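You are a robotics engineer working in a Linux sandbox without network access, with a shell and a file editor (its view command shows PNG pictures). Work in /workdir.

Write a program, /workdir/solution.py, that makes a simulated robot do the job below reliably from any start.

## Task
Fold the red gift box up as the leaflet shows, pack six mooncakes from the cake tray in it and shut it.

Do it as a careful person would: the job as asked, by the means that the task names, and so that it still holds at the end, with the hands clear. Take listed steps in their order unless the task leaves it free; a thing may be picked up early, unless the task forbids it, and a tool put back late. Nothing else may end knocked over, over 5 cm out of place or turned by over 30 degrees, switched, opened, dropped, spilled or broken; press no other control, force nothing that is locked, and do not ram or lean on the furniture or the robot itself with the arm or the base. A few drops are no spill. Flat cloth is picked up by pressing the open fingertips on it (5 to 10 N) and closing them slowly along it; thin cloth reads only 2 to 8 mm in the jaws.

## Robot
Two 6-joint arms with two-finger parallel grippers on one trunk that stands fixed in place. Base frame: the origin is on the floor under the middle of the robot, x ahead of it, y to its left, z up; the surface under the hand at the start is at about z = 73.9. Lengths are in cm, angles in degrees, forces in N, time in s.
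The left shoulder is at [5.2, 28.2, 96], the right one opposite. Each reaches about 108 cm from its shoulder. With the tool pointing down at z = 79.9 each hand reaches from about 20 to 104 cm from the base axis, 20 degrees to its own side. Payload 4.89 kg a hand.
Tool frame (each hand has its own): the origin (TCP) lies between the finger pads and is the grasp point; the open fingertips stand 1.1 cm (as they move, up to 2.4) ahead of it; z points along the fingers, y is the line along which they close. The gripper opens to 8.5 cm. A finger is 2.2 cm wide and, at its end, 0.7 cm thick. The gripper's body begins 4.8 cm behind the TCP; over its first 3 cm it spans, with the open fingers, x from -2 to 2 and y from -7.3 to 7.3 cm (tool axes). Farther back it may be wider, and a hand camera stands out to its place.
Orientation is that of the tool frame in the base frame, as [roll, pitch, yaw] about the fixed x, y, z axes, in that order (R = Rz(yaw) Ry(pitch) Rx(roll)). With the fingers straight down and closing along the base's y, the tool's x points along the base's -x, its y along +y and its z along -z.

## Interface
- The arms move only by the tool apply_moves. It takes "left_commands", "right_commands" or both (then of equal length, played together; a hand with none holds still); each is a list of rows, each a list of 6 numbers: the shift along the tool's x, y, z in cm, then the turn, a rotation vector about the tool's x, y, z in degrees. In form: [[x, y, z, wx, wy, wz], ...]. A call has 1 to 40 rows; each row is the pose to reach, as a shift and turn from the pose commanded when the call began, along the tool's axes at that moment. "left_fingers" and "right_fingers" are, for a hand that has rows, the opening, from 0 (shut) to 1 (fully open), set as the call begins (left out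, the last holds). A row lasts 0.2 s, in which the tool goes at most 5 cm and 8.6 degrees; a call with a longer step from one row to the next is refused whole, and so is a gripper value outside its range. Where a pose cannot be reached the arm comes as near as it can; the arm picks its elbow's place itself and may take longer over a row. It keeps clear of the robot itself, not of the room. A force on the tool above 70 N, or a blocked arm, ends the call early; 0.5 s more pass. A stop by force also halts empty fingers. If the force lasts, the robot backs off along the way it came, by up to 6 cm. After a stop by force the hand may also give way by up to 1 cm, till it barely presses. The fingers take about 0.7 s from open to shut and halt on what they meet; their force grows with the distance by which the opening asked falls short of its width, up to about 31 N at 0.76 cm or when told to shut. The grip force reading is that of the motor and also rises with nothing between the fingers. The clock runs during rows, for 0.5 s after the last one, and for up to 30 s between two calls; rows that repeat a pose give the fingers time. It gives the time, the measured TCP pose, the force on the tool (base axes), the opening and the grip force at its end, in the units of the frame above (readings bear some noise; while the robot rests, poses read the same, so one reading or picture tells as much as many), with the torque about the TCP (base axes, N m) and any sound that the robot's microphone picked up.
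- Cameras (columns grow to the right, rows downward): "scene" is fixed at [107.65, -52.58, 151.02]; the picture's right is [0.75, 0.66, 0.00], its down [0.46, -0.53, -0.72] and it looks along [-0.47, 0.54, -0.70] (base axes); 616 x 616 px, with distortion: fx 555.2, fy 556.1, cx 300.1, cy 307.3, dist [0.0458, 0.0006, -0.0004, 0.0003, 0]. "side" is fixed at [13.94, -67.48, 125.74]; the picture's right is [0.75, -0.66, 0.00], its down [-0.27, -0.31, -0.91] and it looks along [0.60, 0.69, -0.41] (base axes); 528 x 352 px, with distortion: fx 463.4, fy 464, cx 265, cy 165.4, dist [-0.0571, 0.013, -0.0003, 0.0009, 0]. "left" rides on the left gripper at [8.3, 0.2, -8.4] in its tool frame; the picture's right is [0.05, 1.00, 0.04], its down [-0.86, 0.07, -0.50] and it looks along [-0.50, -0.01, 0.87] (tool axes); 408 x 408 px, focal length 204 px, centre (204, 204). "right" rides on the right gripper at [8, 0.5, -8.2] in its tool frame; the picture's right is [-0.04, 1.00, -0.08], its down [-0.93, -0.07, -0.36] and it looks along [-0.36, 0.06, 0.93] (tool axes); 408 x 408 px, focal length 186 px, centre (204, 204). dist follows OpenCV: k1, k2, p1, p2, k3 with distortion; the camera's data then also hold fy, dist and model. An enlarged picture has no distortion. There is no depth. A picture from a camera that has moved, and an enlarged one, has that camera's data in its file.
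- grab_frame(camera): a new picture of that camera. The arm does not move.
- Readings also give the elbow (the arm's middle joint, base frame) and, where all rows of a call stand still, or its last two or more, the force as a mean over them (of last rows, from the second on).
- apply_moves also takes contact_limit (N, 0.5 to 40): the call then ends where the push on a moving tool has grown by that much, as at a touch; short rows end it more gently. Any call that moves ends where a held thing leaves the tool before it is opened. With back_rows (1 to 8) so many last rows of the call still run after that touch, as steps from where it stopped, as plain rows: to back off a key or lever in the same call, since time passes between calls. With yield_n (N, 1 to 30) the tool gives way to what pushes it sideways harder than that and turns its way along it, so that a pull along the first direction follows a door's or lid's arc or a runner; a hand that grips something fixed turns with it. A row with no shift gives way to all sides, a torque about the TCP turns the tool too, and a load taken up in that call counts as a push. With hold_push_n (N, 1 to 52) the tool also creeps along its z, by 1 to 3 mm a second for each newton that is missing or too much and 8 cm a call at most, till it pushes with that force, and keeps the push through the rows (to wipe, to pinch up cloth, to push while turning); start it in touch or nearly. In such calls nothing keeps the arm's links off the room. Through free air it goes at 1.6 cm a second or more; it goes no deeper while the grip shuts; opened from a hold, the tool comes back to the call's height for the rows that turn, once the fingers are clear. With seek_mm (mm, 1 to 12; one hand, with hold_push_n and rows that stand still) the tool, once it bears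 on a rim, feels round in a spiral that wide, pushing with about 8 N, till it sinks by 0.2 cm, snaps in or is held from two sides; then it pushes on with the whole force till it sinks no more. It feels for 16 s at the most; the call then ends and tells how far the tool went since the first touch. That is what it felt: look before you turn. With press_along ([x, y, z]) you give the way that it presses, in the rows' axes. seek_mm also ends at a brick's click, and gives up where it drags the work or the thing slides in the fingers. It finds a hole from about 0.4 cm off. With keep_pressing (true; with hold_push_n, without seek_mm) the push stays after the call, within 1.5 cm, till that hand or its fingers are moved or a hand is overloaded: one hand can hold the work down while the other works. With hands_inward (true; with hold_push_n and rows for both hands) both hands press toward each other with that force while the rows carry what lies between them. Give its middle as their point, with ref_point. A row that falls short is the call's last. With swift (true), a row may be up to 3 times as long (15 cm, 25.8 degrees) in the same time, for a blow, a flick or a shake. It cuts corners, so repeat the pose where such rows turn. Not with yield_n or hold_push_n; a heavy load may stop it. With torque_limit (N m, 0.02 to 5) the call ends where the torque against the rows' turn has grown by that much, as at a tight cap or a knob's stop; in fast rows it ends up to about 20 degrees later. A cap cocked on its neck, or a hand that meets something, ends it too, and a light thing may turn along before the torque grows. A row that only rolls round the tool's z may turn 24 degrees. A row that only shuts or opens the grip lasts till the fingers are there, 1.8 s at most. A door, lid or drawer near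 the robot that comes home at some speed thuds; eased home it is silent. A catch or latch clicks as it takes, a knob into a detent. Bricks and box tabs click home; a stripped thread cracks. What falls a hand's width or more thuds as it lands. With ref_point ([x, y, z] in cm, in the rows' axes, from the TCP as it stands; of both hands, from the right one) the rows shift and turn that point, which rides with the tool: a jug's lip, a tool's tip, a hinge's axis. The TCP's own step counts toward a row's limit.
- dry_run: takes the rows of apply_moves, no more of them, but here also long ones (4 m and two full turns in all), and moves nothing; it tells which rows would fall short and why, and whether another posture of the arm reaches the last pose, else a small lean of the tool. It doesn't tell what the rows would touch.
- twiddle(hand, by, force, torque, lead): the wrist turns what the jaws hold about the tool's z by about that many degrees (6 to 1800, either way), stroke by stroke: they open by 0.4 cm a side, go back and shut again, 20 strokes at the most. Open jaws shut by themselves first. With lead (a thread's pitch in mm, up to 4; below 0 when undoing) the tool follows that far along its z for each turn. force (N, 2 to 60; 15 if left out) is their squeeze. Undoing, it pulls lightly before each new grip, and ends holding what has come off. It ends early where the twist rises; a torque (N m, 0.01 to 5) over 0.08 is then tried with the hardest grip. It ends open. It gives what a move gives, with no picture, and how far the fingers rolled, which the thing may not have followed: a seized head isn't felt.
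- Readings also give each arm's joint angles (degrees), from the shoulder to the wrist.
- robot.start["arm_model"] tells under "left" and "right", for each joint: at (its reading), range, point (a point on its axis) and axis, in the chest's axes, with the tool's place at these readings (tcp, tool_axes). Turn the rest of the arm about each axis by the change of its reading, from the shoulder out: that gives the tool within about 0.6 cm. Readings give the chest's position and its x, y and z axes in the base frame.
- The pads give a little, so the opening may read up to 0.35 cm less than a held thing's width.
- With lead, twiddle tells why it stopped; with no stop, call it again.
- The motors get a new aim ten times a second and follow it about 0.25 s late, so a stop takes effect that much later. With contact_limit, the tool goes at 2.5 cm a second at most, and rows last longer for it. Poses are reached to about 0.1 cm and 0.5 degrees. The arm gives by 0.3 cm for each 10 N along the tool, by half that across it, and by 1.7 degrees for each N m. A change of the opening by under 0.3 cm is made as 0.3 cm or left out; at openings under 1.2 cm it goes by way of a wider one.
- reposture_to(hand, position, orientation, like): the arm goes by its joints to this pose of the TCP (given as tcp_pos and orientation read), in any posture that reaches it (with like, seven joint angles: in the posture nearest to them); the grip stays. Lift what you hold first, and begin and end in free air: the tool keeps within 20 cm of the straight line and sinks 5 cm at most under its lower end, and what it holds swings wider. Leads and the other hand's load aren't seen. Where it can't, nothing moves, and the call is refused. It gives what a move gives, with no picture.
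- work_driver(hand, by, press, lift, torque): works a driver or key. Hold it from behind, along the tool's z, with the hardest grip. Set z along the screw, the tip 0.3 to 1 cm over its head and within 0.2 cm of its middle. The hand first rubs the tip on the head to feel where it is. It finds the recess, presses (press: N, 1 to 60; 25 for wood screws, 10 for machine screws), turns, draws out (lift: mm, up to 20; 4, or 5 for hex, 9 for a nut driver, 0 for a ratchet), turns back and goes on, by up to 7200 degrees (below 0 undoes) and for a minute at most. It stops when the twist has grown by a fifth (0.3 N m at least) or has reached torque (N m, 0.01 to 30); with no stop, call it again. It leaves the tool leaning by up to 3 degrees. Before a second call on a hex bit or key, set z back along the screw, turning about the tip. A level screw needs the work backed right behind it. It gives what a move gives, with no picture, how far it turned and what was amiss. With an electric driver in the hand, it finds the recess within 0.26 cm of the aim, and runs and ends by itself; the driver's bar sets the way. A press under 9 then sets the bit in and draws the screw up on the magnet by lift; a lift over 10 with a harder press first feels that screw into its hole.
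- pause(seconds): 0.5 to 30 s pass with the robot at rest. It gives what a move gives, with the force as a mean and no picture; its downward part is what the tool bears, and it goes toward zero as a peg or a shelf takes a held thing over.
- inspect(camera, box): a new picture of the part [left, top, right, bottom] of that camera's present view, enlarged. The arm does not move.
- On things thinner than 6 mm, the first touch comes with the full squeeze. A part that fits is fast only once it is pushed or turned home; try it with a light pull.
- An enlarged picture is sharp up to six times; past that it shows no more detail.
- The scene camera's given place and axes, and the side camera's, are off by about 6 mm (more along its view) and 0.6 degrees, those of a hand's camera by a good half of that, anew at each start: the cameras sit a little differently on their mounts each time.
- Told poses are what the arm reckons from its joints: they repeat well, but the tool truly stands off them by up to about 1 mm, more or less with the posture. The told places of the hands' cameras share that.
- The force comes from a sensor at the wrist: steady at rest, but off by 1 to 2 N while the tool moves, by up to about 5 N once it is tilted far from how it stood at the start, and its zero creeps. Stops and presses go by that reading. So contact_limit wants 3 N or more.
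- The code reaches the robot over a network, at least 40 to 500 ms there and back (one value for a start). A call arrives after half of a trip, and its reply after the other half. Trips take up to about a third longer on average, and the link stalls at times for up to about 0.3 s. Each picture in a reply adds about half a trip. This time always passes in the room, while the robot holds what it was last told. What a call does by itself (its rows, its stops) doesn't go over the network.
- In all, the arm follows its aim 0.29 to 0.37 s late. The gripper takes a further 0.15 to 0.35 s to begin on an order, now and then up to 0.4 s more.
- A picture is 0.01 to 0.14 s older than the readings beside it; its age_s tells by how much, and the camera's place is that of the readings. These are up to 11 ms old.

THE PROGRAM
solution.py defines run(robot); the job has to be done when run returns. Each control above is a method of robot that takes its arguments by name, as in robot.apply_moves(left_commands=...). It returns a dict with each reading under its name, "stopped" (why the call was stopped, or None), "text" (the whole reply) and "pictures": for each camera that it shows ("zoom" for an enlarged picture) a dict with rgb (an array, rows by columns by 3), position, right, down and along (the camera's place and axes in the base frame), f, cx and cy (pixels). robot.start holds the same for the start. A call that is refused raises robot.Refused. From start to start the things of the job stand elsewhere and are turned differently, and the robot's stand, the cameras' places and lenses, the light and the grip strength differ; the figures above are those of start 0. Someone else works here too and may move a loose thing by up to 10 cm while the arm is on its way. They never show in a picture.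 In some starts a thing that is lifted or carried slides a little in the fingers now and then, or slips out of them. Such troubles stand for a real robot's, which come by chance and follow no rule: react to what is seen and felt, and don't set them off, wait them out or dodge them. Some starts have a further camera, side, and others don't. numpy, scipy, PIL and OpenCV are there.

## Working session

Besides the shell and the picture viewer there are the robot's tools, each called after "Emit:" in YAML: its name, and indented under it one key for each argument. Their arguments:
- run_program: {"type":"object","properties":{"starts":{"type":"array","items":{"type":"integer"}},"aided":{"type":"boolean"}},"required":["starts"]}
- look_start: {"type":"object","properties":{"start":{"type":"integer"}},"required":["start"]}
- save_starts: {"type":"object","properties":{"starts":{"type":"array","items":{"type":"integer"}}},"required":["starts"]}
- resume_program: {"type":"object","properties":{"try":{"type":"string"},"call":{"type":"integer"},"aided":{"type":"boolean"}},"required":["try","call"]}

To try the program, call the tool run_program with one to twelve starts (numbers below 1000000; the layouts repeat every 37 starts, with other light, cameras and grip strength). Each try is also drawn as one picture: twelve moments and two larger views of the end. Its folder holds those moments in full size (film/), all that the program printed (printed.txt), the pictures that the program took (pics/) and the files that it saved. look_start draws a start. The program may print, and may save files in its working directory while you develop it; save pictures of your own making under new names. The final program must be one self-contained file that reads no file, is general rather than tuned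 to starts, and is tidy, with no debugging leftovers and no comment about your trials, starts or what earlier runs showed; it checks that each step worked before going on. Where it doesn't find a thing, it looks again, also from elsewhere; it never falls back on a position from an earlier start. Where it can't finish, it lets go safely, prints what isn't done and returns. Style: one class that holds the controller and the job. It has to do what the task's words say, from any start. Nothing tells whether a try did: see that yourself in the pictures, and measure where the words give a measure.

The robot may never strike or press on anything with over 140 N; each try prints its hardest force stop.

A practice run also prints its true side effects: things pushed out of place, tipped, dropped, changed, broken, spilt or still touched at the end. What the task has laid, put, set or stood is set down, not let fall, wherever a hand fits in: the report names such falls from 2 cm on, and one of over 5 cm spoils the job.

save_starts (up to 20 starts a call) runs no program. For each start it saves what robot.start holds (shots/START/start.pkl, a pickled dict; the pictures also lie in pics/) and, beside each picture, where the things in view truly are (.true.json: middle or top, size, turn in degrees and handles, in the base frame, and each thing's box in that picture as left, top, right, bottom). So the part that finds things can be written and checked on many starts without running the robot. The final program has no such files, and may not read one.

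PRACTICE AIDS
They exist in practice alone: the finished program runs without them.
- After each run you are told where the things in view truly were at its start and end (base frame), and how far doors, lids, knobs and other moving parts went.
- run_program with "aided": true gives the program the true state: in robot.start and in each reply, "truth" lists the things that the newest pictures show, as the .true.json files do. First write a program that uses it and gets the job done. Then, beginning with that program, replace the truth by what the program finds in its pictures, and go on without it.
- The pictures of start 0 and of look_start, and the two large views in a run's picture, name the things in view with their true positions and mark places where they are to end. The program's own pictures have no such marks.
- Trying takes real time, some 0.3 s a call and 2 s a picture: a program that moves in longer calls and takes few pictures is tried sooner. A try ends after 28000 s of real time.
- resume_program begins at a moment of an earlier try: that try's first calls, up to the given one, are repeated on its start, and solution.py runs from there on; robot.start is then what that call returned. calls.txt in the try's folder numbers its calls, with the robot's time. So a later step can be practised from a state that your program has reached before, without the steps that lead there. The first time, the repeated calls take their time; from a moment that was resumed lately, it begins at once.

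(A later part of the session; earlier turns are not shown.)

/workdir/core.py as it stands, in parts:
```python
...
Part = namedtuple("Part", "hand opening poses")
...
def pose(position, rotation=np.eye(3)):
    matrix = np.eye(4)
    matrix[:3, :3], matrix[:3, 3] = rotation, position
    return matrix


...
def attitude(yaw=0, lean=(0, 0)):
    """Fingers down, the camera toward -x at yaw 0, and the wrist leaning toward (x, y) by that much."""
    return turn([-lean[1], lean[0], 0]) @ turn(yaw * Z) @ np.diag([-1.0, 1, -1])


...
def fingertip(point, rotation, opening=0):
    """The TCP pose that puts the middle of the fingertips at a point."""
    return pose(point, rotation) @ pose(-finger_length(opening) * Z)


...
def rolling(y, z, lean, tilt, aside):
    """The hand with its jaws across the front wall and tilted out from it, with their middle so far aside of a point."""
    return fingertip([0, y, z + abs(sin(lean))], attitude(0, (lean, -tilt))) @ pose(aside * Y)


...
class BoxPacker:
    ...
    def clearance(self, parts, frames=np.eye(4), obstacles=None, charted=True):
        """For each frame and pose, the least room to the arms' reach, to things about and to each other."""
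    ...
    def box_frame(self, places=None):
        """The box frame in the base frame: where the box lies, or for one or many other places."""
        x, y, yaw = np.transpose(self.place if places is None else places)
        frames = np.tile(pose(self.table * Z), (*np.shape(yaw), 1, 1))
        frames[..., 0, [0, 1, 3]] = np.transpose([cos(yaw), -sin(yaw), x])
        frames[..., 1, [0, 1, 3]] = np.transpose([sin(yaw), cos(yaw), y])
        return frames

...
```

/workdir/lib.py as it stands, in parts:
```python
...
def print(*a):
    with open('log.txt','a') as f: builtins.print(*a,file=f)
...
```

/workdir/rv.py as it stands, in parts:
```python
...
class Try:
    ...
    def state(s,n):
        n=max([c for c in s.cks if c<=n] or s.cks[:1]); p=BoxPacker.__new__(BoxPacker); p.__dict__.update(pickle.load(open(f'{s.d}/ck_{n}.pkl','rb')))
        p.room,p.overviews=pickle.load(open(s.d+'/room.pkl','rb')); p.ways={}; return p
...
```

View /workdir/v/m.png

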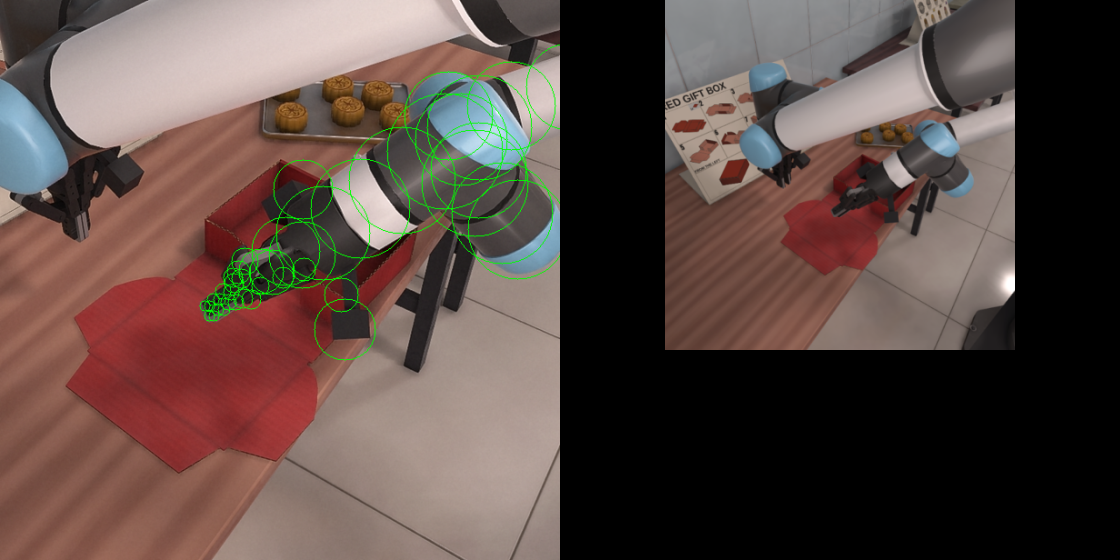

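```bash
cd /workdir && cat > /tmp/t.py <<'EOF'
import sys; sys.path.insert(0,'/workdir')
from rv import *
T=Try('030_start19'); p=T.state(156); p.room=np.zeros(3),np.full((1,1,1),99.)
for x0 in (0,-2):
  for x in (6.5,8):
    for yaw in (-90,-120,-60):
      print(x0,x,yaw,[round(float(p.clearance([Part('right',.8,[pose(x0*X)@rolling(-6.95,.6,0,0,0)]),Part('left',0,[fingertip([x,-6.95,5.2],attitude(yaw,(0,l)))])],p.box_frame([68,15,5]))[0]),1) for l in (0,10,20,30,40)])
EOF
python /tmp/t.py
```

```text
0 6.5 -90 [-6.4, -3.7, -2.1, -1.1, -0.3]
0 6.5 -120 [-6.4, -3.0, -2.5, -1.3, 0.4]
0 6.5 -60 [-6.4, -4.2, -3.6, -2.7, -1.4]
0 8 -90 [-5.3, -3.0, -1.6, -0.4, 0.4]
0 8 -120 [-5.3, -2.4, -1.1, -0.1, 1.4]
0 8 -60 [-5.3, -3.2, -2.4, -1.6, -0.5]
-2 6.5 -90 [-5.4, -2.6, -1.4, -0.0, 0.7]
-2 6.5 -120 [-5.4, -2.1, -0.6, 0.3, 1.8]
-2 6.5 -60 [-5.4, -2.8, -2.8, -1.6, -0.2]
-2 8 -90 [-5.5, -2.0, -0.5, 0.9, 1.7]
-2 8 -120 [-5.5, -1.7, 0.3, 1.4, 2.6]
-2 8 -60 [-5.5, -2.3, -2.8, -1.6, -0.1]
```

```bash
cd /workdir && ls && wc -l src/*.py && cat build.sh && cat src/a_head.py src/b_arms.py
```

```text
__pycache__
build.sh
common.py
core.py
dev.py
full.py
layouts.py
lib.py
mock.py
mont.py
old
pics
rep.py
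runs
rv.py
shots
show.sh
solution.py
src
start0
sub.py
t1.py
t2.py
t3.py
t4.py
tab.py
tab2.py
v
x1.py
  258 src/a_head.py
  182 src/b_arms.py
  228 src/c_eyes.py
  101 src/d_room.py
  166 src/e_plan.py
  170 src/f_fold.py
  163 src/g_pack.py
    4 src/z_run.py
 1272 total
#!/bin/bash
# build.sh [devfile]: core.py = the parts; solution.py = core + run() or a dev tail
cd /workdir; cat src/[a-y]_*.py > core.py
if [ -n "$1" ]; then cat core.py dev.py $1 > solution.py; else cat core.py src/z_run.py > solution.py; fi
python -m py_compile solution.py
"""Folds the red gift box as its leaflet shows, packs six mooncakes in it and shuts it.

Lengths are in cm, angles in degrees and forces in N. The box frame has its origin on the table
under the middle of the box's floor, with y toward the lid and z up.
"""
import contextlib
import itertools
import re
from collections import namedtuple

import cv2
import numpy as np
from scipy import ndimage, optimize
from scipy.spatial.distance import cdist
from scipy.spatial.transform import Rotation

X, Y, Z = np.eye(3)
HANDS = ("left", "right")
OTHER = {"left": "right", "right": "left"}
OUTWARD = {"left": 1, "right": -1}
CARD = 0.15  # thickness of the card
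WALL = 5.2  # height of the box's walls
FRONT = 10.67  # from the front wall's crease to the inner wall's cut edge
LID = 13.77  # from the lid's hinge to the flap's
BRIM = 4.47  # depth of the wings and of the flap
TRAY = 0.4  # height of the tray's bottom over the table
HOVER = 11  # height of a TCP that is clear of the box's walls
SLOTS = [np.array([x, y, CARD]) for x in (5.4, 0, -5.4) for y in (2.8, -2.6)]
CAKES = len(SLOTS)
COMPASS = np.array([[np.cos(angle), np.sin(angle), 0] for angle in np.arange(48) * np.pi / 24])

# The leaflet's pictures in turn: the creases of each, with the angles that they spring back to.
STAGES = [{"near side": 82, "far side": 82},
          {"near front ear": 92, "far front ear": 92, "near back ear": 92, "far back ear": 92},
          {"front wall": 42}, {"inner wall": 90}, {"near wing": 91, "far wing": 91, "flap": 86},
          {"back wall": 30}, {"lid": 90}]

# The creases that stay square once the inner wall's tabs have locked.
LOCKED = {"front wall", "wall top", "inner wall", "near front ear", "far front ear", "near side", "far side"}

# Orders in which the left and the right hand pass their start (0), their rest (1) and their goal (2).
ROUTES = ["02 02", "022 002", "002 022", "0112 0022", "0022 0112", "012 012", "0122 0112", "0112 0122"]

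# A hand's share in a step: its opening, and poses in the box frame that it takes, from the first on.
Part = namedtuple("Part", "hand opening poses")


def mirrored(half):
    return half + [(-x, y) for x, y in reversed(half)]


def cut_blank():
    """Panel name -> (parent, a point of its crease, its way out from the crease, flat outline)."""
    panels = {
        "floor": (None, (0, 0), (0, 1), mirrored([(9.6, -7.2), (9.6, 7.2)])),
        "front wall": ("floor", (0, -7.2), (0, -1), mirrored([(9.73, -7.2), (9.73, -12.4)])),
        "wall top": ("front wall", (0, -12.4), (0, -1), mirrored([(9.4, -12.4), (9.4, -12.9)])),
        "inner wall": ("wall top", (0, -12.9), (0, -1), mirrored(
            [(9.4, -12.9), (9.1, -17.87), (7, -17.87), (7, -18.08), (3.7, -18.08), (3.7, -17.87)])),
        "back wall": ("floor", (0, 7.2), (0, 1), mirrored([(9.73, 7.2), (9.73, 12.4)])),
        "lid": ("back wall", (0, 12.4), (0, 1), mirrored([(9.3, 12.4), (9.3, 26.17)])),
        "flap": ("lid", (0, 26.17), (0, 1), mirrored([(8.8, 26.17), (7.65, 30.64)])),
    }
    wing = [(9.3, 12.85), (10, 13), (10.8, 13.5), (11.4, 14.1), (13.77, 17.87), (13.77, 23.95), (9.3, 25.7)]
    for end, sx in (("near", -1), ("far", 1)):
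        side = [(9.6, -6.95), (14.8, -6.95), (14.8, 6.95), (9.6, 6.95)]
        panels[f"{end} side"] = ("floor", (sx * 9.6, 0), (sx, 0), np.multiply(side, (sx, 1)))
        panels[f"{end} wing"] = ("lid", (sx * 9.3, 20.5), (sx, 0), np.multiply(wing, (sx, 1)))
        for corner, sy, far in (("front", -1, 12.9), ("back", 1, 12.57)):
            ear = [(9.8, 6.95), (14.66, 6.95), (14.66, far - 2), (13.67, far), (9.8, far)]
            panels[f"{end} {corner} ear"] = (f"{end} side", (sx * 9.6, sy * 6.95), (0, sy), np.multiply(ear, (sx, sy)))
    return {name: (parent, np.append(hinge, CARD / 2), np.append(out, 0.0), np.insert(np.array(outline, float), 2, CARD / 2, 1))
            for name, (parent, hinge, out, outline) in panels.items()}


PANELS = cut_blank()


def cos(angle):
    return np.cos(np.radians(angle))


def sin(angle):
    return np.sin(np.radians(angle))


def unit(vectors):
    return vectors / (np.linalg.norm(vectors, axis=-1, keepdims=True) + 1e-9)


def turn(vector):
    """The matrix of a rotation vector."""
    return cv2.Rodrigues(np.radians(np.asarray(vector, float)))[0]


def pose(position, rotation=np.eye(3)):
    matrix = np.eye(4)
    matrix[:3, :3], matrix[:3, 3] = rotation, position
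    return matrix


def carry(matrix, points):
    return np.asarray(points) @ matrix[:3, :3].T + matrix[:3, 3]


def attitude(yaw=0, lean=(0, 0)):
    """Fingers down, the camera toward -x at yaw 0, and the wrist leaning toward (x, y) by that much."""
    return turn([-lean[1], lean[0], 0]) @ turn(yaw * Z) @ np.diag([-1.0, 1, -1])


def attitude_of(tcp):
    """(yaw, lean x, lean y) of a hand's pose."""
    back = -tcp[:3, 2]
    lean = unit(back[:2]) * np.degrees(np.arctan2(np.hypot(*back[:2]), back[2]))
    ahead = -turn([lean[1], -lean[0], 0]) @ tcp[:3, 0]
    return np.array([np.degrees(np.arctan2(ahead[1], ahead[0])), *lean])


def finger_length(opening):
    """How far the fingertips stand ahead of the TCP."""
    return np.interp(opening, [0, 2, 4, 6, 7.5, 8.5], [2.4, 2.38, 2.22, 1.9, 1.5, 1.1])


def fingertip(point, rotation, opening=0):
    """The TCP pose that puts the middle of the fingertips at a point."""
    return pose(point, rotation) @ pose(-finger_length(opening) * Z)


def gap(a, b):
    """Distance and angle between two poses."""
    trace = np.sum(a[:3, :3] * b[:3, :3])
    return np.linalg.norm(a[:3, 3] - b[:3, 3]), np.degrees(np.arccos(np.clip((trace - 1) / 2, -1, 1)))


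def blend(a, b, share):
    """A pose between two others; the yaw never passes through 180 degrees, where the wrist ends."""
    yaw, *lean = attitude_of(a) * (1 - share) + attitude_of(b) * share
    return pose(a[:3, 3] * (1 - share) + b[:3, 3] * share, attitude(yaw, lean))


def subdivide(paths, step, swing=7.5):
    """Cuts the hands' equally long paths into common rows, without their first poses."""
    rows = {hand: [] for hand in paths}
    for legs in zip(*(zip(path, path[1:]) for path in paths.values())):
        size = max(max(gap(a, b)[0] / step, np.linalg.norm(attitude_of(a) - attitude_of(b)) / swing) for a, b in legs)
        count = max(1, int(np.ceil(size - 1e-6)))
        for hand, (a, b) in zip(paths, legs):
            rows[hand] += [blend(a, b, (k + 1) / count) for k in range(count)]
    return rows


def fold(angles):
    """Panel name -> the motion that takes it from the flat blank to its place in the box frame."""
    frames = {None: np.eye(4)}
    for name, (parent, hinge, out, _) in PANELS.items():
        rotation = turn(angles[name] * np.array([out[1], -out[0], 0]))
        frames[name] = frames[parent] @ pose(hinge - rotation @ hinge, rotation)
    return frames


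def rim_points(outline, spacing):
    """Points along a polygon's sides, and the sides' directions there."""
    points, ways = [], []
    for a, b in zip(outline, np.roll(outline, -1, 0)):
        count = int(np.linalg.norm(b - a) / spacing + 0.3)
        points += [a + (b - a) * (k + 0.5) / count for k in range(count)]
        ways += [unit(b - a)] * count
    return np.array(points), np.array(ways)


RIMS = {name: rim_points(panel[3], 0.7) for name, panel in PANELS.items()}


def sample(image, pixels, outside=np.nan):
    """An image's values at (column, row) places."""
    return ndimage.map_coordinates(image, [pixels[..., 1], pixels[..., 0]], output=float, order=1, cval=outside)


def shade(image, hull, value=1):
    """Fills a polygon that is given in fractions of pixels."""
    cv2.fillPoly(image, [np.round(np.clip(hull, -4000, 4000) * 16).astype(np.int32)], value, shift=4)


def pressing(spot, yaw, lean):
    """The shut hand just touching the card at a spot."""
    rotation = attitude(yaw, lean)
    return fingertip([*spot, CARD + np.abs(rotation[2, :2]) @ [0.85, 0.3]], rotation)


def on_side(sx, y, lean, height=2.6):
    """The hand astride a side wall that sags outward, and then holding it upright; it leans along the wall."""
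    return [fingertip([sx * x, y, height], attitude(-90 * np.sign(y), (0, lean))) for x in (10.1, 9.6)]


def on_front(lean, height=2.4):
    """The hand astride the front wall, leaning along it."""
    return fingertip([0, -6.95, height], attitude(0, (lean, 0)))


def hooking(name, out, up):
    """The upright hand with its narrow face so far out from a crease that lies on the table."""
    _, hinge, way, _ = PANELS[name]
    return fingertip(hinge * [1, 1, 0] + way * (out + 1.1) + Z * up, attitude(-90 * way[1]))


def overbending(name, depth, angle):
    """The hand on the back of a panel, pressing it over to an angle."""
    radius = depth - np.interp(angle, [90, 130], [1.4, 0.7])
    return hooking(name, radius * cos(angle) + 0.08 * sin(angle), radius * sin(angle) + 0.08 * (1 - cos(angle)))


def at_ear(name, inward, outward, lean):
    """The hand near an ear's crease, so far in from the side wall and out along it."""
    _, hinge, way, _ = PANELS[name]
    point = [hinge[0] - np.sign(hinge[0]) * inward, hinge[1] + way[1] * outward, 1.6]
    return fingertip(point, attitude(-90 * way[1], (0, lean)))


def rolling(y, z, lean, tilt, aside):
    """The hand with its jaws across the front wall and tilted out from it, with their middle so far aside of a point."""
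    return fingertip([0, y, z + abs(sin(lean))], attitude(0, (lean, -tilt))) @ pose(aside * Y)


def on_flap(angle):
    """The hand that pinches the flap while the back wall and the lid stand at an angle."""
    tilt = min(0.9 * angle - 25, 8)
    point = [0, 7.2 + (WALL + LID) * cos(angle) - 2 * sin(tilt), (WALL + LID) * sin(angle) + 2 * cos(tilt)]
    return fingertip(point, attitude(0, (0, -tilt)))


def poking(hand, y, z, beyond=0):
    """The shut hand leaning to its own side, with the leading edge of its tips at a point or beyond it."""
    side = OUTWARD[hand]
    return fingertip([0, y, z], attitude(-90 * side, (0, 35 * side))) @ pose([1.1, 0, beyond])


def under_lid(angle, radius=WALL + LID + 0.08):
    """The left hand under the lid's end while the back wall and the lid stand at an angle."""
    return poking("left", 7.2 + radius * cos(angle), radius * sin(angle), np.interp(angle, [0, 30, 60], [0, 0.2, 1.5]))


def on_lid(angle, radius=None):
    """The left hand on the lid while that leans by an angle from the upright back wall."""
    radius = radius or np.interp(angle, [0, 45, 70, 90], [4.5, 6.5, 9, 10])
    short = 2.2 * np.tan(np.radians(max(0, angle - 55)))
    return poking("left", 7.2 - radius * sin(angle), WALL + CARD + radius * cos(angle), -short)


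def tucking(lid, flap, radius=3):
    """The right hand on the flap while the lid leans by an angle and the flap stands out from plumb by another."""
    return poking("right", 7.12 - LID * sin(lid) - radius * sin(flap), WALL + LID * cos(lid) - radius * cos(flap))


def on_cake(foot, yaw, lean):
    """The hand round the cake that stands on a point, with level jaws and leaning toward its camera."""
    return fingertip(foot + 0.95 * Z, attitude(yaw, (-lean * cos(yaw), -lean * sin(yaw))), 4.4)


class BoxPacker:
    """The controller of both arms, their eyes and the job."""

    def __init__(self, robot):
        self.robot = robot
        self.reading = robot.start
        self.aim = {hand: self.measured(hand) for hand in HANDS}
        self.jaws = {hand: min(self.width(hand), 8.5) for hand in HANDS}
        self.lens = {hand: np.linalg.inv(self.aim[hand]) @ self.camera_pose(robot.start["pictures"][hand]) for hand in HANDS}
        self.mount_error = {camera: np.zeros(6) for camera in robot.start["pictures"]}
        self.overviews = {camera: self.view(camera, picture) for camera, picture in robot.start["pictures"].items()}
        self.warm_level = {}  # camera -> warmth that parts wood, card and cakes from floor, tray and leaflet
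        self.card_red = {}  # camera -> redness of the table and of the card
        self.table = 74.0
        self.place = None  # x, y and yaw of the box
        self.angles = dict.fromkeys(PANELS, 0.0)
        self.bent = set()  # panels whose creases have been worked on
        self.table_edge = None  # inward normal and offset of the edge next to the robot
        self.room = np.zeros(3), np.full((1, 1, 1), 99.0)  # a grid's corner and its distances from things
        self.stages = [dict(stage) for stage in STAGES]  # what is still to be folded
        self.ways = {}  # step -> the ways to do it
        self.cakes = []  # x, y and height of the foot of those that are still to be packed
        self.slots = list(SLOTS)  # places in the box that are still empty
        self.tray = None  # x and y where the cakes were last seen
        self.cake_size = np.array([4.6, 2.6])  # diameter and height, until they are measured

    # ---------------------------------------------------------------- readings and motion

    def measured(self, hand):
        rotation = Rotation.from_euler("xyz", self.reading[hand + "_orientation"], degrees=True)
        return pose(self.reading[hand + "_tcp_pos"], rotation.as_matrix())

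    def force(self, hand):
        return np.array(self.reading.get(hand + "_mean force", self.reading[hand + "_wrist_force"]))

    def width(self, hand):
        return self.reading[hand + "_gripper_width"]

    def squeeze(self, hand):
        return self.reading[hand + "_finger_force"]

    def move(self, paths=None, jaws=None, step=4.5, dwell=0, touch=None, loaded=False):
        """Takes hands through lists of poses, together, and tells whether they got to the end.

        A push that grows by `touch` ends the move; so does losing the load of a `loaded` hand.
        """
        jaws = dict(jaws or {})
        paths = {hand: [self.aim[hand]] for hand in jaws} | (paths or {})
        count = max(map(len, paths.values())) + dwell
        rows = subdivide({hand: [self.aim[hand], *path] + [path[-1]] * (count - len(path))
                          for hand, path in paths.items()}, step)
        self.jaws.update(jaws)
        done, total = 0, len(next(iter(rows.values())))
        while done < total:
            order = {"contact_limit": touch} if touch else {}
            order |= {hand + "_fingers": float(np.clip(jaws.pop(hand) / 8.5, 0, 1)) for hand in list(jaws)}
            for hand in rows:
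                steps = np.linalg.inv(self.aim[hand]) @ np.array(rows[hand][done:done + 40])
                turns = Rotation.from_matrix(steps[:, :3, :3]).as_rotvec(degrees=True)
                order[hand + "_commands"] = np.hstack([steps[:, :3, 3], turns]).tolist()
            self.reading = self.robot.apply_moves(**order)
            why = self.reading["stopped"]
            for hand in rows:
                self.aim[hand] = self.measured(hand) if why else rows[hand][done:done + 40][-1]
            if not why:
                done += 40
            elif "left the tool" in why and not loaded:
                row = re.search(r"row (\d+)", why)
                done += max(1, int(row[1]) - 2) if row else 1
                rows_left = subdivide({hand: [self.aim[hand], *rows[hand][min(done, total - 1):]] for hand in rows}, step)
                rows, done, total = rows_left, 0, len(next(iter(rows_left.values())))
            elif touch or loaded:
                return False
            else:
                raise RuntimeError(why)
        return True

    # ---------------------------------------------------------------- reach and clearance

    def hand_spheres(self, hand, opening):
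        """Spheres (x, y, z, radius) in the tool frame that cover a hand and its camera, fingers first."""
        pad, tip = opening / 2, finger_length(opening)
        finger = [(x, pad + y, tip - z, r) for y, z, r in ((0.4, 0.5, 0.55), (0.55, 1.7, 0.65), (0.7, 3.1, 0.8))
                  for x in (-0.55, 0.55)]
        finger += [(x, pad + 0.75, tip - 4.6, 0.95) for x in (-1.1, 1.1)]
        finger += [(0, pad + 2.4, tip - 5.3, 0.9), (0, 4.1 + 0.58 * pad, -4.6 - 0.42 * pad, 1.1),
                   (0, 5.5 + 0.15 * pad, -6.3 - 0.56 * pad, 1.2), (0, 1 + pad / 2, -5.2, 2.1), (0, 1.6, -8.4, 3.1)]
        spheres = [(x, side * y, z, r) for x, y, z, r in finger for side in (-1, 1)]
        spheres += [(0, 0, -11.7, 4.2), (0, 0, -15.7, 4.4), (0, 0, -20, 4.6), (0, 0, -24.2, 5), (0, 0, -27.5, 4.5)]
        spheres += [(-4.5, 0, -12, 2.7), (5.5, 0, -10.5, 1.5), (*carry(self.lens[hand], -1.6 * Z), 2.7)]
        return np.array(spheres)

    def posture(self, hand, tcps, opening):
        """For each TCP pose, the centres of the spheres that cover arm and hand; their radii; the reach to spare."""
        tcps = np.reshape(tcps, (-1, 4, 4))
        side = OUTWARD[hand]
        shoulder = np.array([6, side * 42, 96.0])
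        wrist = tcps[:, :3, 3] - 24.2 * tcps[:, :3, 2]
        dx, dy = (wrist - shoulder)[:, :2].T
        heading = np.arctan2(dy, dx) + side * np.arcsin(np.minimum(1, 13.4 / np.hypot(dx, dy)))
        across = np.stack([-np.sin(heading), np.cos(heading), 0 * heading], 1)
        link = unit(np.cross(tcps[:, :3, 2], across))
        knee = wrist - 10 * link
        forearm_end = knee + side * 13.4 * across
        span = np.linalg.norm(forearm_end - shoulder, axis=1)
        way = unit(forearm_end - shoulder)
        along = np.minimum(42.5, (span ** 2 + 42.5 ** 2 - 39.2 ** 2) / (2 * span))[:, None]
        elbow = shoulder + along * way + np.sqrt(42.5 ** 2 - along ** 2) * np.cross(way, across)
        roll = np.degrees(np.arccos(np.clip(-np.sum(tcps[:, :3, 0] * link, 1), -1, 1)))
        arm = [wrist - 5 * link, knee, knee - 3 * link] + [knee + side * d * across for d in (6, 11, 15)]
        arm += [forearm_end + (elbow - forearm_end) * share for share in (0.15, 0.3, 0.45, 0.6)]
        own = self.hand_spheres(hand, opening)
        centres = np.einsum("nij,kj->nki", tcps[:, :3, :3], own[:, :3]) + tcps[:, None, :3, 3]
        return (np.concatenate([centres, np.stack(arm, 1)], 1), np.append(own[:, 3], [4.8] * len(arm)),
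                np.minimum(80.7 - span, (168 - roll) / 4))


    def box_points(self, angles):
        """Points in the box frame on the rims of the panels."""
        frames = fold(angles)
        return np.vstack([carry(frames[name], rim) for name, (rim, _) in RIMS.items()])

    def clearance(self, parts, frames=np.eye(4), obstacles=None, charted=True):
        """For each frame and pose, the least room to the arms' reach, to things about and to each other."""
        shape = *np.shape(frames)[:-2], max(len(part.poses) for part in parts)
        bodies, room = [], np.inf
        for hand, opening, poses in parts:
            centres, radii, spare = self.posture(hand, frames[..., None, :, :] @ np.array(poses), opening)
            if charted:
                spare = np.minimum(spare, np.min(self.elbow_room(centres) - radii, 1))
            if obstacles is not None:
                spare = np.minimum(spare, [np.min(cdist(body, obstacles).min(1) - radii) for body in centres])
            staying = np.minimum(np.arange(shape[-1]), len(poses) - 1)
            room = np.minimum(room, spare.reshape(*shape[:-1], len(poses))[..., staying])
            bodies.append((centres.reshape(*shape[:-1], len(poses), len(radii), 3)[..., staying, :, :], radii))
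        for (one, one_radii), (other, other_radii) in itertools.combinations(bodies, 2):
            for index in zip(*np.nonzero(np.broadcast_to(room.min(-1, keepdims=True) > -3, shape))):
                room[index] = min(room[index], np.min(cdist(one[index], other[index]) - one_radii[:, None] - other_radii))
        return room

    def lifted(self, tcp, height=HOVER):
        return pose(Z * max(0, self.table + height - tcp[2, 3])) @ tcp

    def beside_box(self, hand, back=9, aside=16):
        """A point so far from the box toward the robot and toward the hand's own side."""
        return self.place[:2] + [-back, OUTWARD[hand] * aside]

    def lookout(self, hand, point, yaw=0, height=26):
        """An upright pose over a point, or as near to that as the hand reaches."""
        shoulder = np.array([6, 42 * OUTWARD[hand]])
        way = point[:2] - shoulder
        return pose([*(shoulder + way * min(1, 85 / np.linalg.norm(way))), self.table + height], attitude(yaw))

    def travel(self, goals, jaws=None):
        """Takes the hands to their goals through free air; a hand without a goal goes to its rest."""
        rests = {hand: self.lookout(hand, self.beside_box(hand, 20, 30), height=18) for hand in HANDS}
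        goals, jaws = rests | goals, jaws or {}
        box = carry(self.box_frame(), self.box_points(self.angles))
        best, least = None, -0.6
        for height, route in itertools.product((HOVER, 19, 27), ROUTES):
            paths = {}
            for hand, order in zip(HANDS, route.split()):
                stops = self.aim[hand], rests[hand], goals[hand]
                paths[hand] = [stops[0], *(self.lifted(stops[int(k)], height) for k in order), stops[2]]
            rows = subdivide(paths, 2)
            room = self.clearance([Part(hand, jaws.get(hand, self.jaws[hand]), rows[hand]) for hand in HANDS], obstacles=box)
            spare = room.min() - min(1, room[0], room[-1])
            if spare > least:
                best, least = paths, spare
            if spare > -0.2:
                break
        if best is None:
            raise RuntimeError("the hands have no free way")
        self.move({hand: path[1:] for hand, path in best.items()}, jaws)

    def withdraw(self):
        """Lifts both hands straight up, clear of the walls."""
        self.move({hand: [self.lifted(self.aim[hand])] for hand in HANDS})

    def work(self, paths=None, jaws=None, **options):
        """A move with poses in the box frame."""
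        return self.move({hand: list(self.box_frame() @ np.array(path)) for hand, path in (paths or {}).items()}, jaws, **options)
```

```bash
cd /workdir && cat src/e_plan.py
```

```text
    def survey(self):
        """Finds the box, the table's height, the errors of the cameras' mounts and what stands about."""
        for _ in range(3):
            views = list(self.overviews.values())
            self.place = self.search_box(views)
            self.learn_colours(views, self.place)
            self.place = self.fit_box(views, self.place, calibrate=True)[0]
            self.feel_table()
            views = self.look_round(13)
            self.overviews = {view["camera"]: view for view in views}
            self.learn_colours(views, self.place)
            place, _, errors, counts = self.fit_box(views, self.place, calibrate=True)
            if len(counts) == len(views) and np.all(counts[:, 0] >= 0.65 * counts[:, 1]):
                self.place, self.mount_error = place, errors
                return self.chart_table(views)
        raise RuntimeError("the flat box is not to be found")

    def look_round(self, lowest):
        """Views of the table from three poses of each hand and from afar."""
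        views = []
        for yaw, height in ((0, lowest), (55, 26), (-55, 26)):
            self.travel({hand: self.lookout(hand, self.beside_box(hand), yaw, height) for hand in HANDS})
            views += [self.snap(hand) for hand in HANDS]
        return [*views, self.snap("scene")]

    def feel_table(self):
        """Takes the table's height from a touch on the box's floor."""
        above = self.box_frame() @ fingertip(2.5 * Z, attitude(-self.place[2]))
        hand = max(HANDS, key=lambda hand: self.posture(hand, above, 0)[2][0])
        self.travel({hand: above, OTHER[hand]: self.lookout(OTHER[hand], self.beside_box(OTHER[hand], 12, 30))}, dict.fromkeys(HANDS, 0))
        if self.move({hand: [pose(-5 * Z) @ above]}, step=0.25, touch=4):
            raise RuntimeError("there is no table under the box")
        self.move({hand: [pose(-0.3 * Z) @ self.aim[hand]]}, dwell=2)
        self.table = carry(self.measured(hand), finger_length(0) * Z)[2] - CARD
        self.withdraw()

    # ---------------------------------------------------------------- choosing how and where to work

    def holds(self, worker, spots, standing):
        """Ways for the other hand to press the card down, clear of the worker and of the standing panels."""
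        hand = OTHER[worker.hand]
        own, others = self.hand_spheres(hand, 0), self.hand_spheres(worker.hand, worker.opening)
        walls = self.box_points(standing)
        walls = np.insert(walls[walls[:, 2] > 1], 3, 0, 1)
        things = np.vstack([walls, *(np.c_[carry(tcp, others[:, :3]), others[:, 3]] for tcp in worker.poses)])
        for back, aside in ((0, 15), (0, 35), (15, 30), (0, 45), (25, 30), (15, 45), (34, 34), (25, 45), (42, 15)):
            options = [pressing(spot, -OUTWARD[hand] * yaw, (-back, OUTWARD[hand] * aside))
                       for yaw in sorted(range(-105, 136, 15), key=abs) for spot in spots]
            rooms = [min(np.min(cdist(centres, things[:, :3]) - things[:, 3] - own[:, 3:]),
                         np.min((centres[:, 2] - own[:, 3])[own[:, 3] > 1]) - 0.7, 1.2)
                     for centres in (carry(tcp, own[:, :3]) for tcp in options)]
            if max(rooms) > 0.4:
                yield worker, Part(hand, 0, [options[np.argmax(rooms)]])

    def list_ways(self, name):
        """The ways to do a step, the most favoured first, each as the working and the helping hand's part."""
        _, hinge, way, _ = PANELS[name]
        stage = next(index for index, stage in enumerate(STAGES) if name in stage)
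        standing = dict.fromkeys(PANELS, 0) | {crease: angle for past in STAGES[:stage + 1] for crease, angle in past.items()}
        standing |= dict.fromkeys(("front wall", "wall top"), standing["inner wall"])
        if name == "lid":
            return [(Part("left", 0, [under_lid(15, 23), under_lid(60), on_lid(0), on_lid(50), on_lid(62), on_lid(77)]),
                     Part("right", 0, [poking("right", -9, 3.8)] * 4 + [tucking(62, 90), tucking(77, 0)]))]
        if name == "back wall":
            worker = Part("left", 5, [on_flap(0) @ pose(-4 * Z), on_flap(30), on_flap(60), on_flap(95)])
            return [(worker, Part("right", 3, [on_front(lean)])) for lean in (-13, -22)]
        if name == "inner wall":
            return [(Part("right", 4.2, [rolling(y, z, lean, tilt, -2.1) for y, z, tilt in ((-19, 5.5, 35), (-7.2, 8.5, 35), (-4.7, 0.6, 0))]),
                     Part("left", 3.4, on_side(1, 3, 20))) for lean in (0, -15)]
        if name.endswith("ear"):
            hand = "left" if way[1] > 0 else "right"
            return [(Part(hand, 0, [at_ear(name, *point, way[1] * lean) for point in ((-5.6, 2.6), (0.5, -2.6))]),
                     Part(OTHER[hand], 3.4, on_side(np.sign(hinge[0]), -3 * way[1], -way[1] * away)))
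                    for lean, away in ((10, 22), (30, 15), (0, 38))]
        if name == "front wall":
            poses, spots = [hooking(name, FRONT + 0.6, 0), hooking(name, 0, 9)], [(0, 2), (0, 5), (0, 12)]
        else:
            depth = WALL if name.endswith("side") else BRIM
            poses = [hooking(name, depth + 0.6, 0), overbending(name, depth, 90), overbending(name, depth, 170)]
            spots = [(hinge - way * back)[:2] for back in ((9.2, 11.5, 7) if name == "flap" else (13.3, 15.6, 11.5, 10))]
        hands = HANDS[::-1] if name == "front wall" else HANDS
        return [hold for hand in hands for hold in self.holds(Part(hand, 0, poses), spots, standing)]

    def rate(self, ways, places):
        """For each place of the box, the index of the best of the ways and the room that it leaves, up to 2 cm."""
        frames = self.box_frame(places)
        choice, best = np.zeros(len(places), int), np.full(len(places), -9.0)
        for index, parts in enumerate(ways):
            open_ = np.flatnonzero(best < 0.7)
            if len(open_) == 0:
                break
            room = np.minimum(2, self.clearance(parts, frames[open_]).min(1))
            for part in parts:
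                tip = carry(part.poses[0], finger_length(0) * Z)
                inland = self.inland(frames[open_] @ np.append(tip, 1))
                if tip[2] < 1:  # a pressing tip needs the table under it; a hooking one must not meet the table's edge
                    room = np.minimum(room, inland - 1.5 if tip[2] > 0.1 else np.abs(inland + 1.7) - 1.7)
            better = room > best[open_] + 0.1
            choice[open_[better]], best[open_[better]] = index, room[better]
        return choice, best

    def rate_step(self, name, places):
        if name not in self.ways:
            self.ways[name] = self.list_ways(name)
        choice, room = self.rate(self.ways[name], places)
        for slot in self.slots[:3] if name == "lid" else ():
            ways = [[Part("right", 5, [on_cake(slot, 45, lean)])] for lean in (0, 12)]
            room = np.minimum(room, self.rate(ways, places)[1])
        return choice, room

    def under_tray(self):
        """Whether the tray touches the card or rests on it."""
        rim = carry(self.box_frame(), self.box_points(self.angles))
        return np.any((self.elbow_room(rim) < 0.4) & (np.linalg.norm(rim[:, :2] - self.tray, axis=1) < 17))

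    def handles(self):
        """The ways for one hand to take the box along: by a wall if one stands, else by pressing on the floor."""
        sides = [sx for end, sx in (("near", -1), ("far", 1)) if self.angles[end + " side"] > 70]
        hands = ["left"] if self.under_tray() else HANDS
        if sides:
            return [[Part(hand, 2.8, on_side(sx, 0.1 * OUTWARD[hand], lean * OUTWARD[hand], 3.2))]
                    for lean in (0, 25) for sx in sides for hand in hands]
        return [[Part(hand, 0, [pressing((0, y), 0, (-back, aside * OUTWARD[hand]))])]
                for y, back, aside in ((2, 0, 0), (2, 20, 0), (8, 20, 20)) for hand in hands]

    def better_place(self, stages):
        """A place within one slide from which most of the coming steps can be done, and the way to slide there."""
        handles = self.handles()
        turns = np.arange(-90, 61, 10) if handles[0][0].opening else [0]
        places = self.place + np.array(list(itertools.product(np.arange(-21, 22, 1.5), np.arange(-30, 31, 3), turns)))
        places = places[(self.inland(places) > 8) & (np.abs(places[:, 2]) < 65)]
        rim = self.box_points(self.angles)[::3]
        leeway = np.minimum(self.elbow_room(carry(self.box_frame(), rim)) - 0.4, 1)
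        for share in (1, 0.5, 0.25, 0.75):
            frames = self.box_frame(self.place + share * (places - self.place))
            points = np.vstack([PANELS["floor"][3], rim]) @ frames[:, :3, :3].transpose(0, 2, 1) + frames[:, None, :3, 3]
            clear = np.all(self.elbow_room(points[:, 4:]) > (1 if share == 1 else leeway), 1)
            places = places[clear & np.all(self.inland(points[:, :4]) > (0.5 if share == 1 else -3), 1)]
        usable = [way for way in handles if self.rate([way], [self.place])[1][0] > 0]
        choice, room = self.rate(usable, places)
        merit = np.where(room > 0, -np.linalg.norm((places - self.place) * [1, 1, 0.3], axis=1) / 25, -np.inf)
        alive = np.flatnonzero(room > 0)
        for stage in stages:
            if len(alive):
                rooms = np.array([self.rate_step(name, places[alive])[1] for name in stage])
                merit[alive] += np.sum((rooms > 0.3) * (5 + np.minimum(rooms, 0.8)), 0)
                alive = alive[rooms.min(0) > 0.3]
        if not np.any(merit > 0):
            return None
        return places[merit.argmax()], usable[choice[merit.argmax()]][0]

    def choose(self, stages):
        """The next step and the way to do it; the box is slid first if none can be done where it lies."""
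        for slides in itertools.count():
            ratings = {name: self.rate_step(name, [self.place]) for name in stages[0]}
            name = max(ratings, key=lambda name: min(ratings[name][1][0], 0))
            (index,), (room,) = ratings[name]
            safe = np.min(self.inland(carry(self.box_frame(), PANELS["floor"][3]))) > -1.5 and not self.under_tray()
            move = self.better_place(stages) if (room < 0 or not safe) and slides < 6 else None
            if move:
                self.slide(*move)
            elif room > -1:
                return name, self.ways[name][index]
            else:
                raise RuntimeError("there is no room to work on the " + name)
```

```bash
cd /workdir && cat src/f_fold.py
```

```text
    # ---------------------------------------------------------------- folding

    def take_up(self, parts):
        """Brings the hands over their first poses, sees that the box is still there and lowers them."""
        planned = self.place
        self.travel({part.hand: self.lifted(self.box_frame() @ part.poses[0]) for part in parts},
                    {part.hand: part.opening for part in parts})
        self.look()
        if np.linalg.norm((self.place - planned) * [1, 1, 0.3]) > 1.2:
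            raise RuntimeError("the box has been moved")
        lowest = {hand: [pose(Z * (poses[0][2, 3] < 3)) @ poses[0]] for hand, _, poses in parts}
        if not self.work(lowest, touch=10, dwell=2):
            raise RuntimeError("a hand met something on its way down")

    def hold(self, part):
        """Shuts open jaws on the wall between them, or presses shut ones on the card; gives the hand's pose."""
        tcp = part.poses[-1] if part.opening else pose(-0.75 * Z) @ part.poses[-1]
        unloaded = self.force(part.hand)
        self.work({part.hand: [tcp]}, {part.hand: 0}, step=0.5, dwell=3)
        if part.opening and self.width(part.hand) < 0.02:
            raise RuntimeError("the jaws found no wall to hold")
        if not part.opening and (self.force(part.hand) - unloaded)[2] < 6:
            raise RuntimeError("the holding hand feels no table")
        return tcp

    def tray_stop(self, handle):
        """The right hand's part in pinning the tray down, in the widest gap between its cakes."""
        self.find_cakes()
        cakes, self.cakes = np.array(self.cakes) + self.table * Z, []
        spots = self.level_grid(self.tray, 4, 0.25, TRAY).reshape(-1, 3)
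        spots = spots[np.sort(cdist(spots, cakes))[:, :4].max(1) < 6.2]
        if len(cakes) < 4 or len(spots) == 0:
            raise RuntimeError("the tray has no place for a finger")
        spot = spots[cdist(spots, cakes).min(1).argmax()]
        tops = np.vstack([cake + COMPASS * self.cake_size[0] / 2 + self.cake_size[1] * Z for cake in cakes])
        stops = [Part("right", 0, [np.linalg.inv(self.box_frame()) @ fingertip(spot + 0.25 * Z, attitude(yaw, (-lean, 0)))])
                 for lean in (0, 12) for yaw in range(-45, 91, 15)]
        return max(stops, key=lambda stop: min(self.clearance([stop], self.box_frame(), tops, charted=False)[0],
                                               self.clearance([handle, stop], self.box_frame(), charted=False).min()))

    def slide(self, place, handle):
        """Slides the box along the table toward a place; a tray that would go along is pinned down."""
        stops = [self.tray_stop(handle)] if self.under_tray() else []
        self.take_up([handle, *stops])
        for stop in stops:
            self.hold(stop)
        hand, opening, _ = handle
        tcp = self.hold(handle)
        shift = place - self.place
        if opening:
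            tcp = pose(0.15 * Z) @ tcp
        else:
            shift *= [1.15, 1.15, 0]  # pressed card lags behind the fingers
        count = int(np.linalg.norm(shift * [1, 1, 0.3])) + 2
        self.move({hand: list(self.box_frame(np.linspace(self.place, self.place + shift, count)) @ tcp)}, dwell=1)
        self.place = place
        self.move(jaws={hand: opening}, dwell=2)
        self.withdraw()
        self.look()

    def hook_edge(self, name, hand, depth):
        """Pushes a panel's cut edge toward its crease, so that it clings to the fingers, and lifts it."""
        if self.angles[name] > 10:
            arc = np.linspace(min(self.angles[name], 60), 60, 6)
            path = [(depth + 0.6, depth * sin(arc[0]) - 0.7)] + [(depth * cos(angle) - 0.3, depth * sin(angle) - 0.7) for angle in arc]
            self.work({hand: [hooking(name, *point) for point in path]}, step=1)
            return
        unloaded = self.force(hand)
        self.work({hand: [hooking(name, depth + 0.6, -0.2)]}, step=0.3, dwell=2)
        ground = carry(self.measured(hand), finger_length(0) * Z)[2] - self.table
        push, wanted = (0.4, 7) if depth > WALL else (0.55, 9)

        def stroke(points, **options):
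            self.work({hand: [hooking(name, out, ground + up) for out, up in points]}, **options)

        stroke([(depth + 0.3, -0.1), (depth - push, -0.1), (depth - push, 0.35)], step=0.2, dwell=2)
        felt = (self.force(hand) - unloaded) @ self.box_frame()[:3, :3] @ PANELS[name][2]
        push += np.clip((wanted - felt) / 20, -0.25, 0.25)
        stroke([(depth + 0.2, 0.2), (depth + 0.2, -0.15), (depth - push, -0.1)], step=0.2)
        arc = np.arange(0, 61, 5)
        radii = depth - np.interp(arc, [20, 60], [push, 0.25])
        stroke(zip(radii * cos(arc), radii * sin(arc) - 0.05))

    def fold_up(self, name, worker, holder):
        """Raises a side, a wing or the flap and bends it far over, so that it springs back to upright."""
        depth, over = {"side": (WALL, 166), "wing": (BRIM, 176), "flap": (BRIM, 160)}[name.split()[-1]]
        self.hold(holder)
        self.hook_edge(name, worker.hand, depth)
        self.work({worker.hand: [overbending(name, depth, angle) for angle in np.linspace(90, over, 6)]}, step=1, dwell=1)
        back = [overbending(name, depth, angle) for angle in np.linspace(over, 90, 4)]
        self.work({worker.hand: [*back, hooking(name, 2, 3.5)]}, step=1.5)
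        splayed = {ear: -28 for ear, panel in PANELS.items() if panel[0] == name}
        self.angles |= splayed
        self.bent |= set(splayed)

    def fold_ear(self, name, worker, holder):
        """Sweeps an ear in while its side is held, and pinches it flat, so that it springs back to square."""
        hand, opening, lean = worker.hand, 4.5, attitude_of(worker.poses[0])[2]

        def arc(angles):
            return [at_ear(name, 3.2 * sin(angle) - opening / 2 - 0.4, 3.2 * cos(angle), lean) for angle in angles]

        self.hold(holder)
        self.work({hand: arc([0])}, step=1.5)
        self.work({hand: [*arc(range(0, 121, 20)), at_ear(name, 0.3, -2.6, lean)]}, {hand: opening}, step=1.2)
        self.move(jaws={hand: 0.8}, dwell=3)
        self.move(jaws={hand: opening}, dwell=2)
        self.work({hand: arc((120, 90, 60, 40))})
        self.move(jaws={holder.hand: holder.opening}, dwell=2)

    def raise_front(self, name, worker, holder):
        """Stands the front wall up against the ears and lets it spring back, so that a finger fits under it."""
        self.hold(holder)
        self.hook_edge(name, worker.hand, FRONT)
        path = (2.5, 9.3), (0, 9), (0, 9), (0, 9), (2.5, 9), (6, 7.5), (11, 6)
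        self.work({worker.hand: [hooking(name, *point) for point in path]}, step=1.5)

    def roll_front(self, name, worker, holder):
        """Rolls the inner wall over the front ears and pinches it to the front wall till its tabs lock.

        The leading finger pushes on the inner wall while the other one keeps the front wall up.
        """
        hand, opening, poses = worker
        lean = attitude_of(poses[0])[1]
        creases = "front wall", "wall top", "inner wall"
        start = [self.angles[crease] for crease in creases]
        states = [*np.linspace(start, [90, *start[1:]], 5), *np.linspace([90, *start[1:]], [90, 45, 45], 7)[1:]]
        spots = [carry(fold(self.angles | dict(zip(creases, state)))[name], -15.7 * Y) for state in states]
        self.hold(holder)
        self.work({hand: [rolling(y, z, lean, 35, -opening / 2) for _, y, z in spots]}, step=1)
        self.angles |= dict.fromkeys(creases, 46)
        self.bent |= set(creases)
        for width, tilt, z in ((3.4, 18, 2.7), (2.4, 0, 1.7), (2.4, 0, 0.6), (1.8, 0, 0.6), (1.4, 0, 0.6), (1, 0, 0.6), (0, 0, 0.6)):
            self.work({hand: [rolling(-7.3, z, lean, tilt, max(width, 0.7) / 2)]}, {hand: width}, step=0.6, dwell=2)
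            if self.width(hand) > width + 0.85:
                break
        locked = 0.3 < self.width(hand) < 0.85
        self.move(jaws={hand: 4 if locked else 8, holder.hand: holder.opening}, dwell=3)
        if not locked:
            raise RuntimeError("the inner wall's tabs did not lock")
        self.angles |= dict.fromkeys(LOCKED, 90)

    def crease_back(self, name, worker, holder):
        """Swings lid and back wall up by the flap, so that they stay raised enough for a finger."""
        hand = worker.hand
        self.hold(holder)
        self.work({hand: [on_flap(0)]}, step=2)
        self.hold(Part(hand, worker.opening, [on_flap(0)]))
        self.work({hand: [on_flap(angle) for angle in range(5, 96, 5)]})
        self.work({hand: [on_flap(angle) for angle in range(90, 29, -5)]})
        self.move(jaws={hand: worker.opening, holder.hand: holder.opening}, dwell=3)
        self.work({hand: [on_flap(30) @ pose(-5 * Z)]})
        self.angles["flap"] = 44

    def shut_lid(self, name, worker, helper):
        """Raises the back wall, lowers the lid with its wings inside, tucks the flap in and presses the lid home."""
        self.work({"right": [poking("right", -7.35, 3.8)]}, step=1)
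        lowest = min(18, self.angles["back wall"] - 8)
        self.work({"left": [under_lid(lowest - 3, 23)] + [under_lid(angle) for angle in np.linspace(lowest, 85, 14)]
                   + [on_lid(0, 11.5), on_lid(0)]}, step=2)
        self.work({"left": [on_lid(angle) for angle in range(5, 51, 5)]})
        self.angles |= {"back wall": 90, "flap": 90}
        self.work({"right": [poking("right", -12, 6), poking("right", -12, 12)]})
        self.work({"left": [on_lid(56), on_lid(62)]}, step=1)
        self.work({"right": [tucking(62, flap) for flap in range(90, -1, -10)]}, step=1)
        lids, radii = (67, 72, 77), (3, 2.6, 1.9)
        self.work({"left": [on_lid(lid) for lid in lids], "right": [tucking(lid, -3, radius) for lid, radius in zip(lids, radii)]}, step=0.5)
        self.work({"right": [poking("right", -13, 8)]})
        self.work({"left": [on_lid(84), on_lid(90)]}, step=0.4, dwell=3)
```

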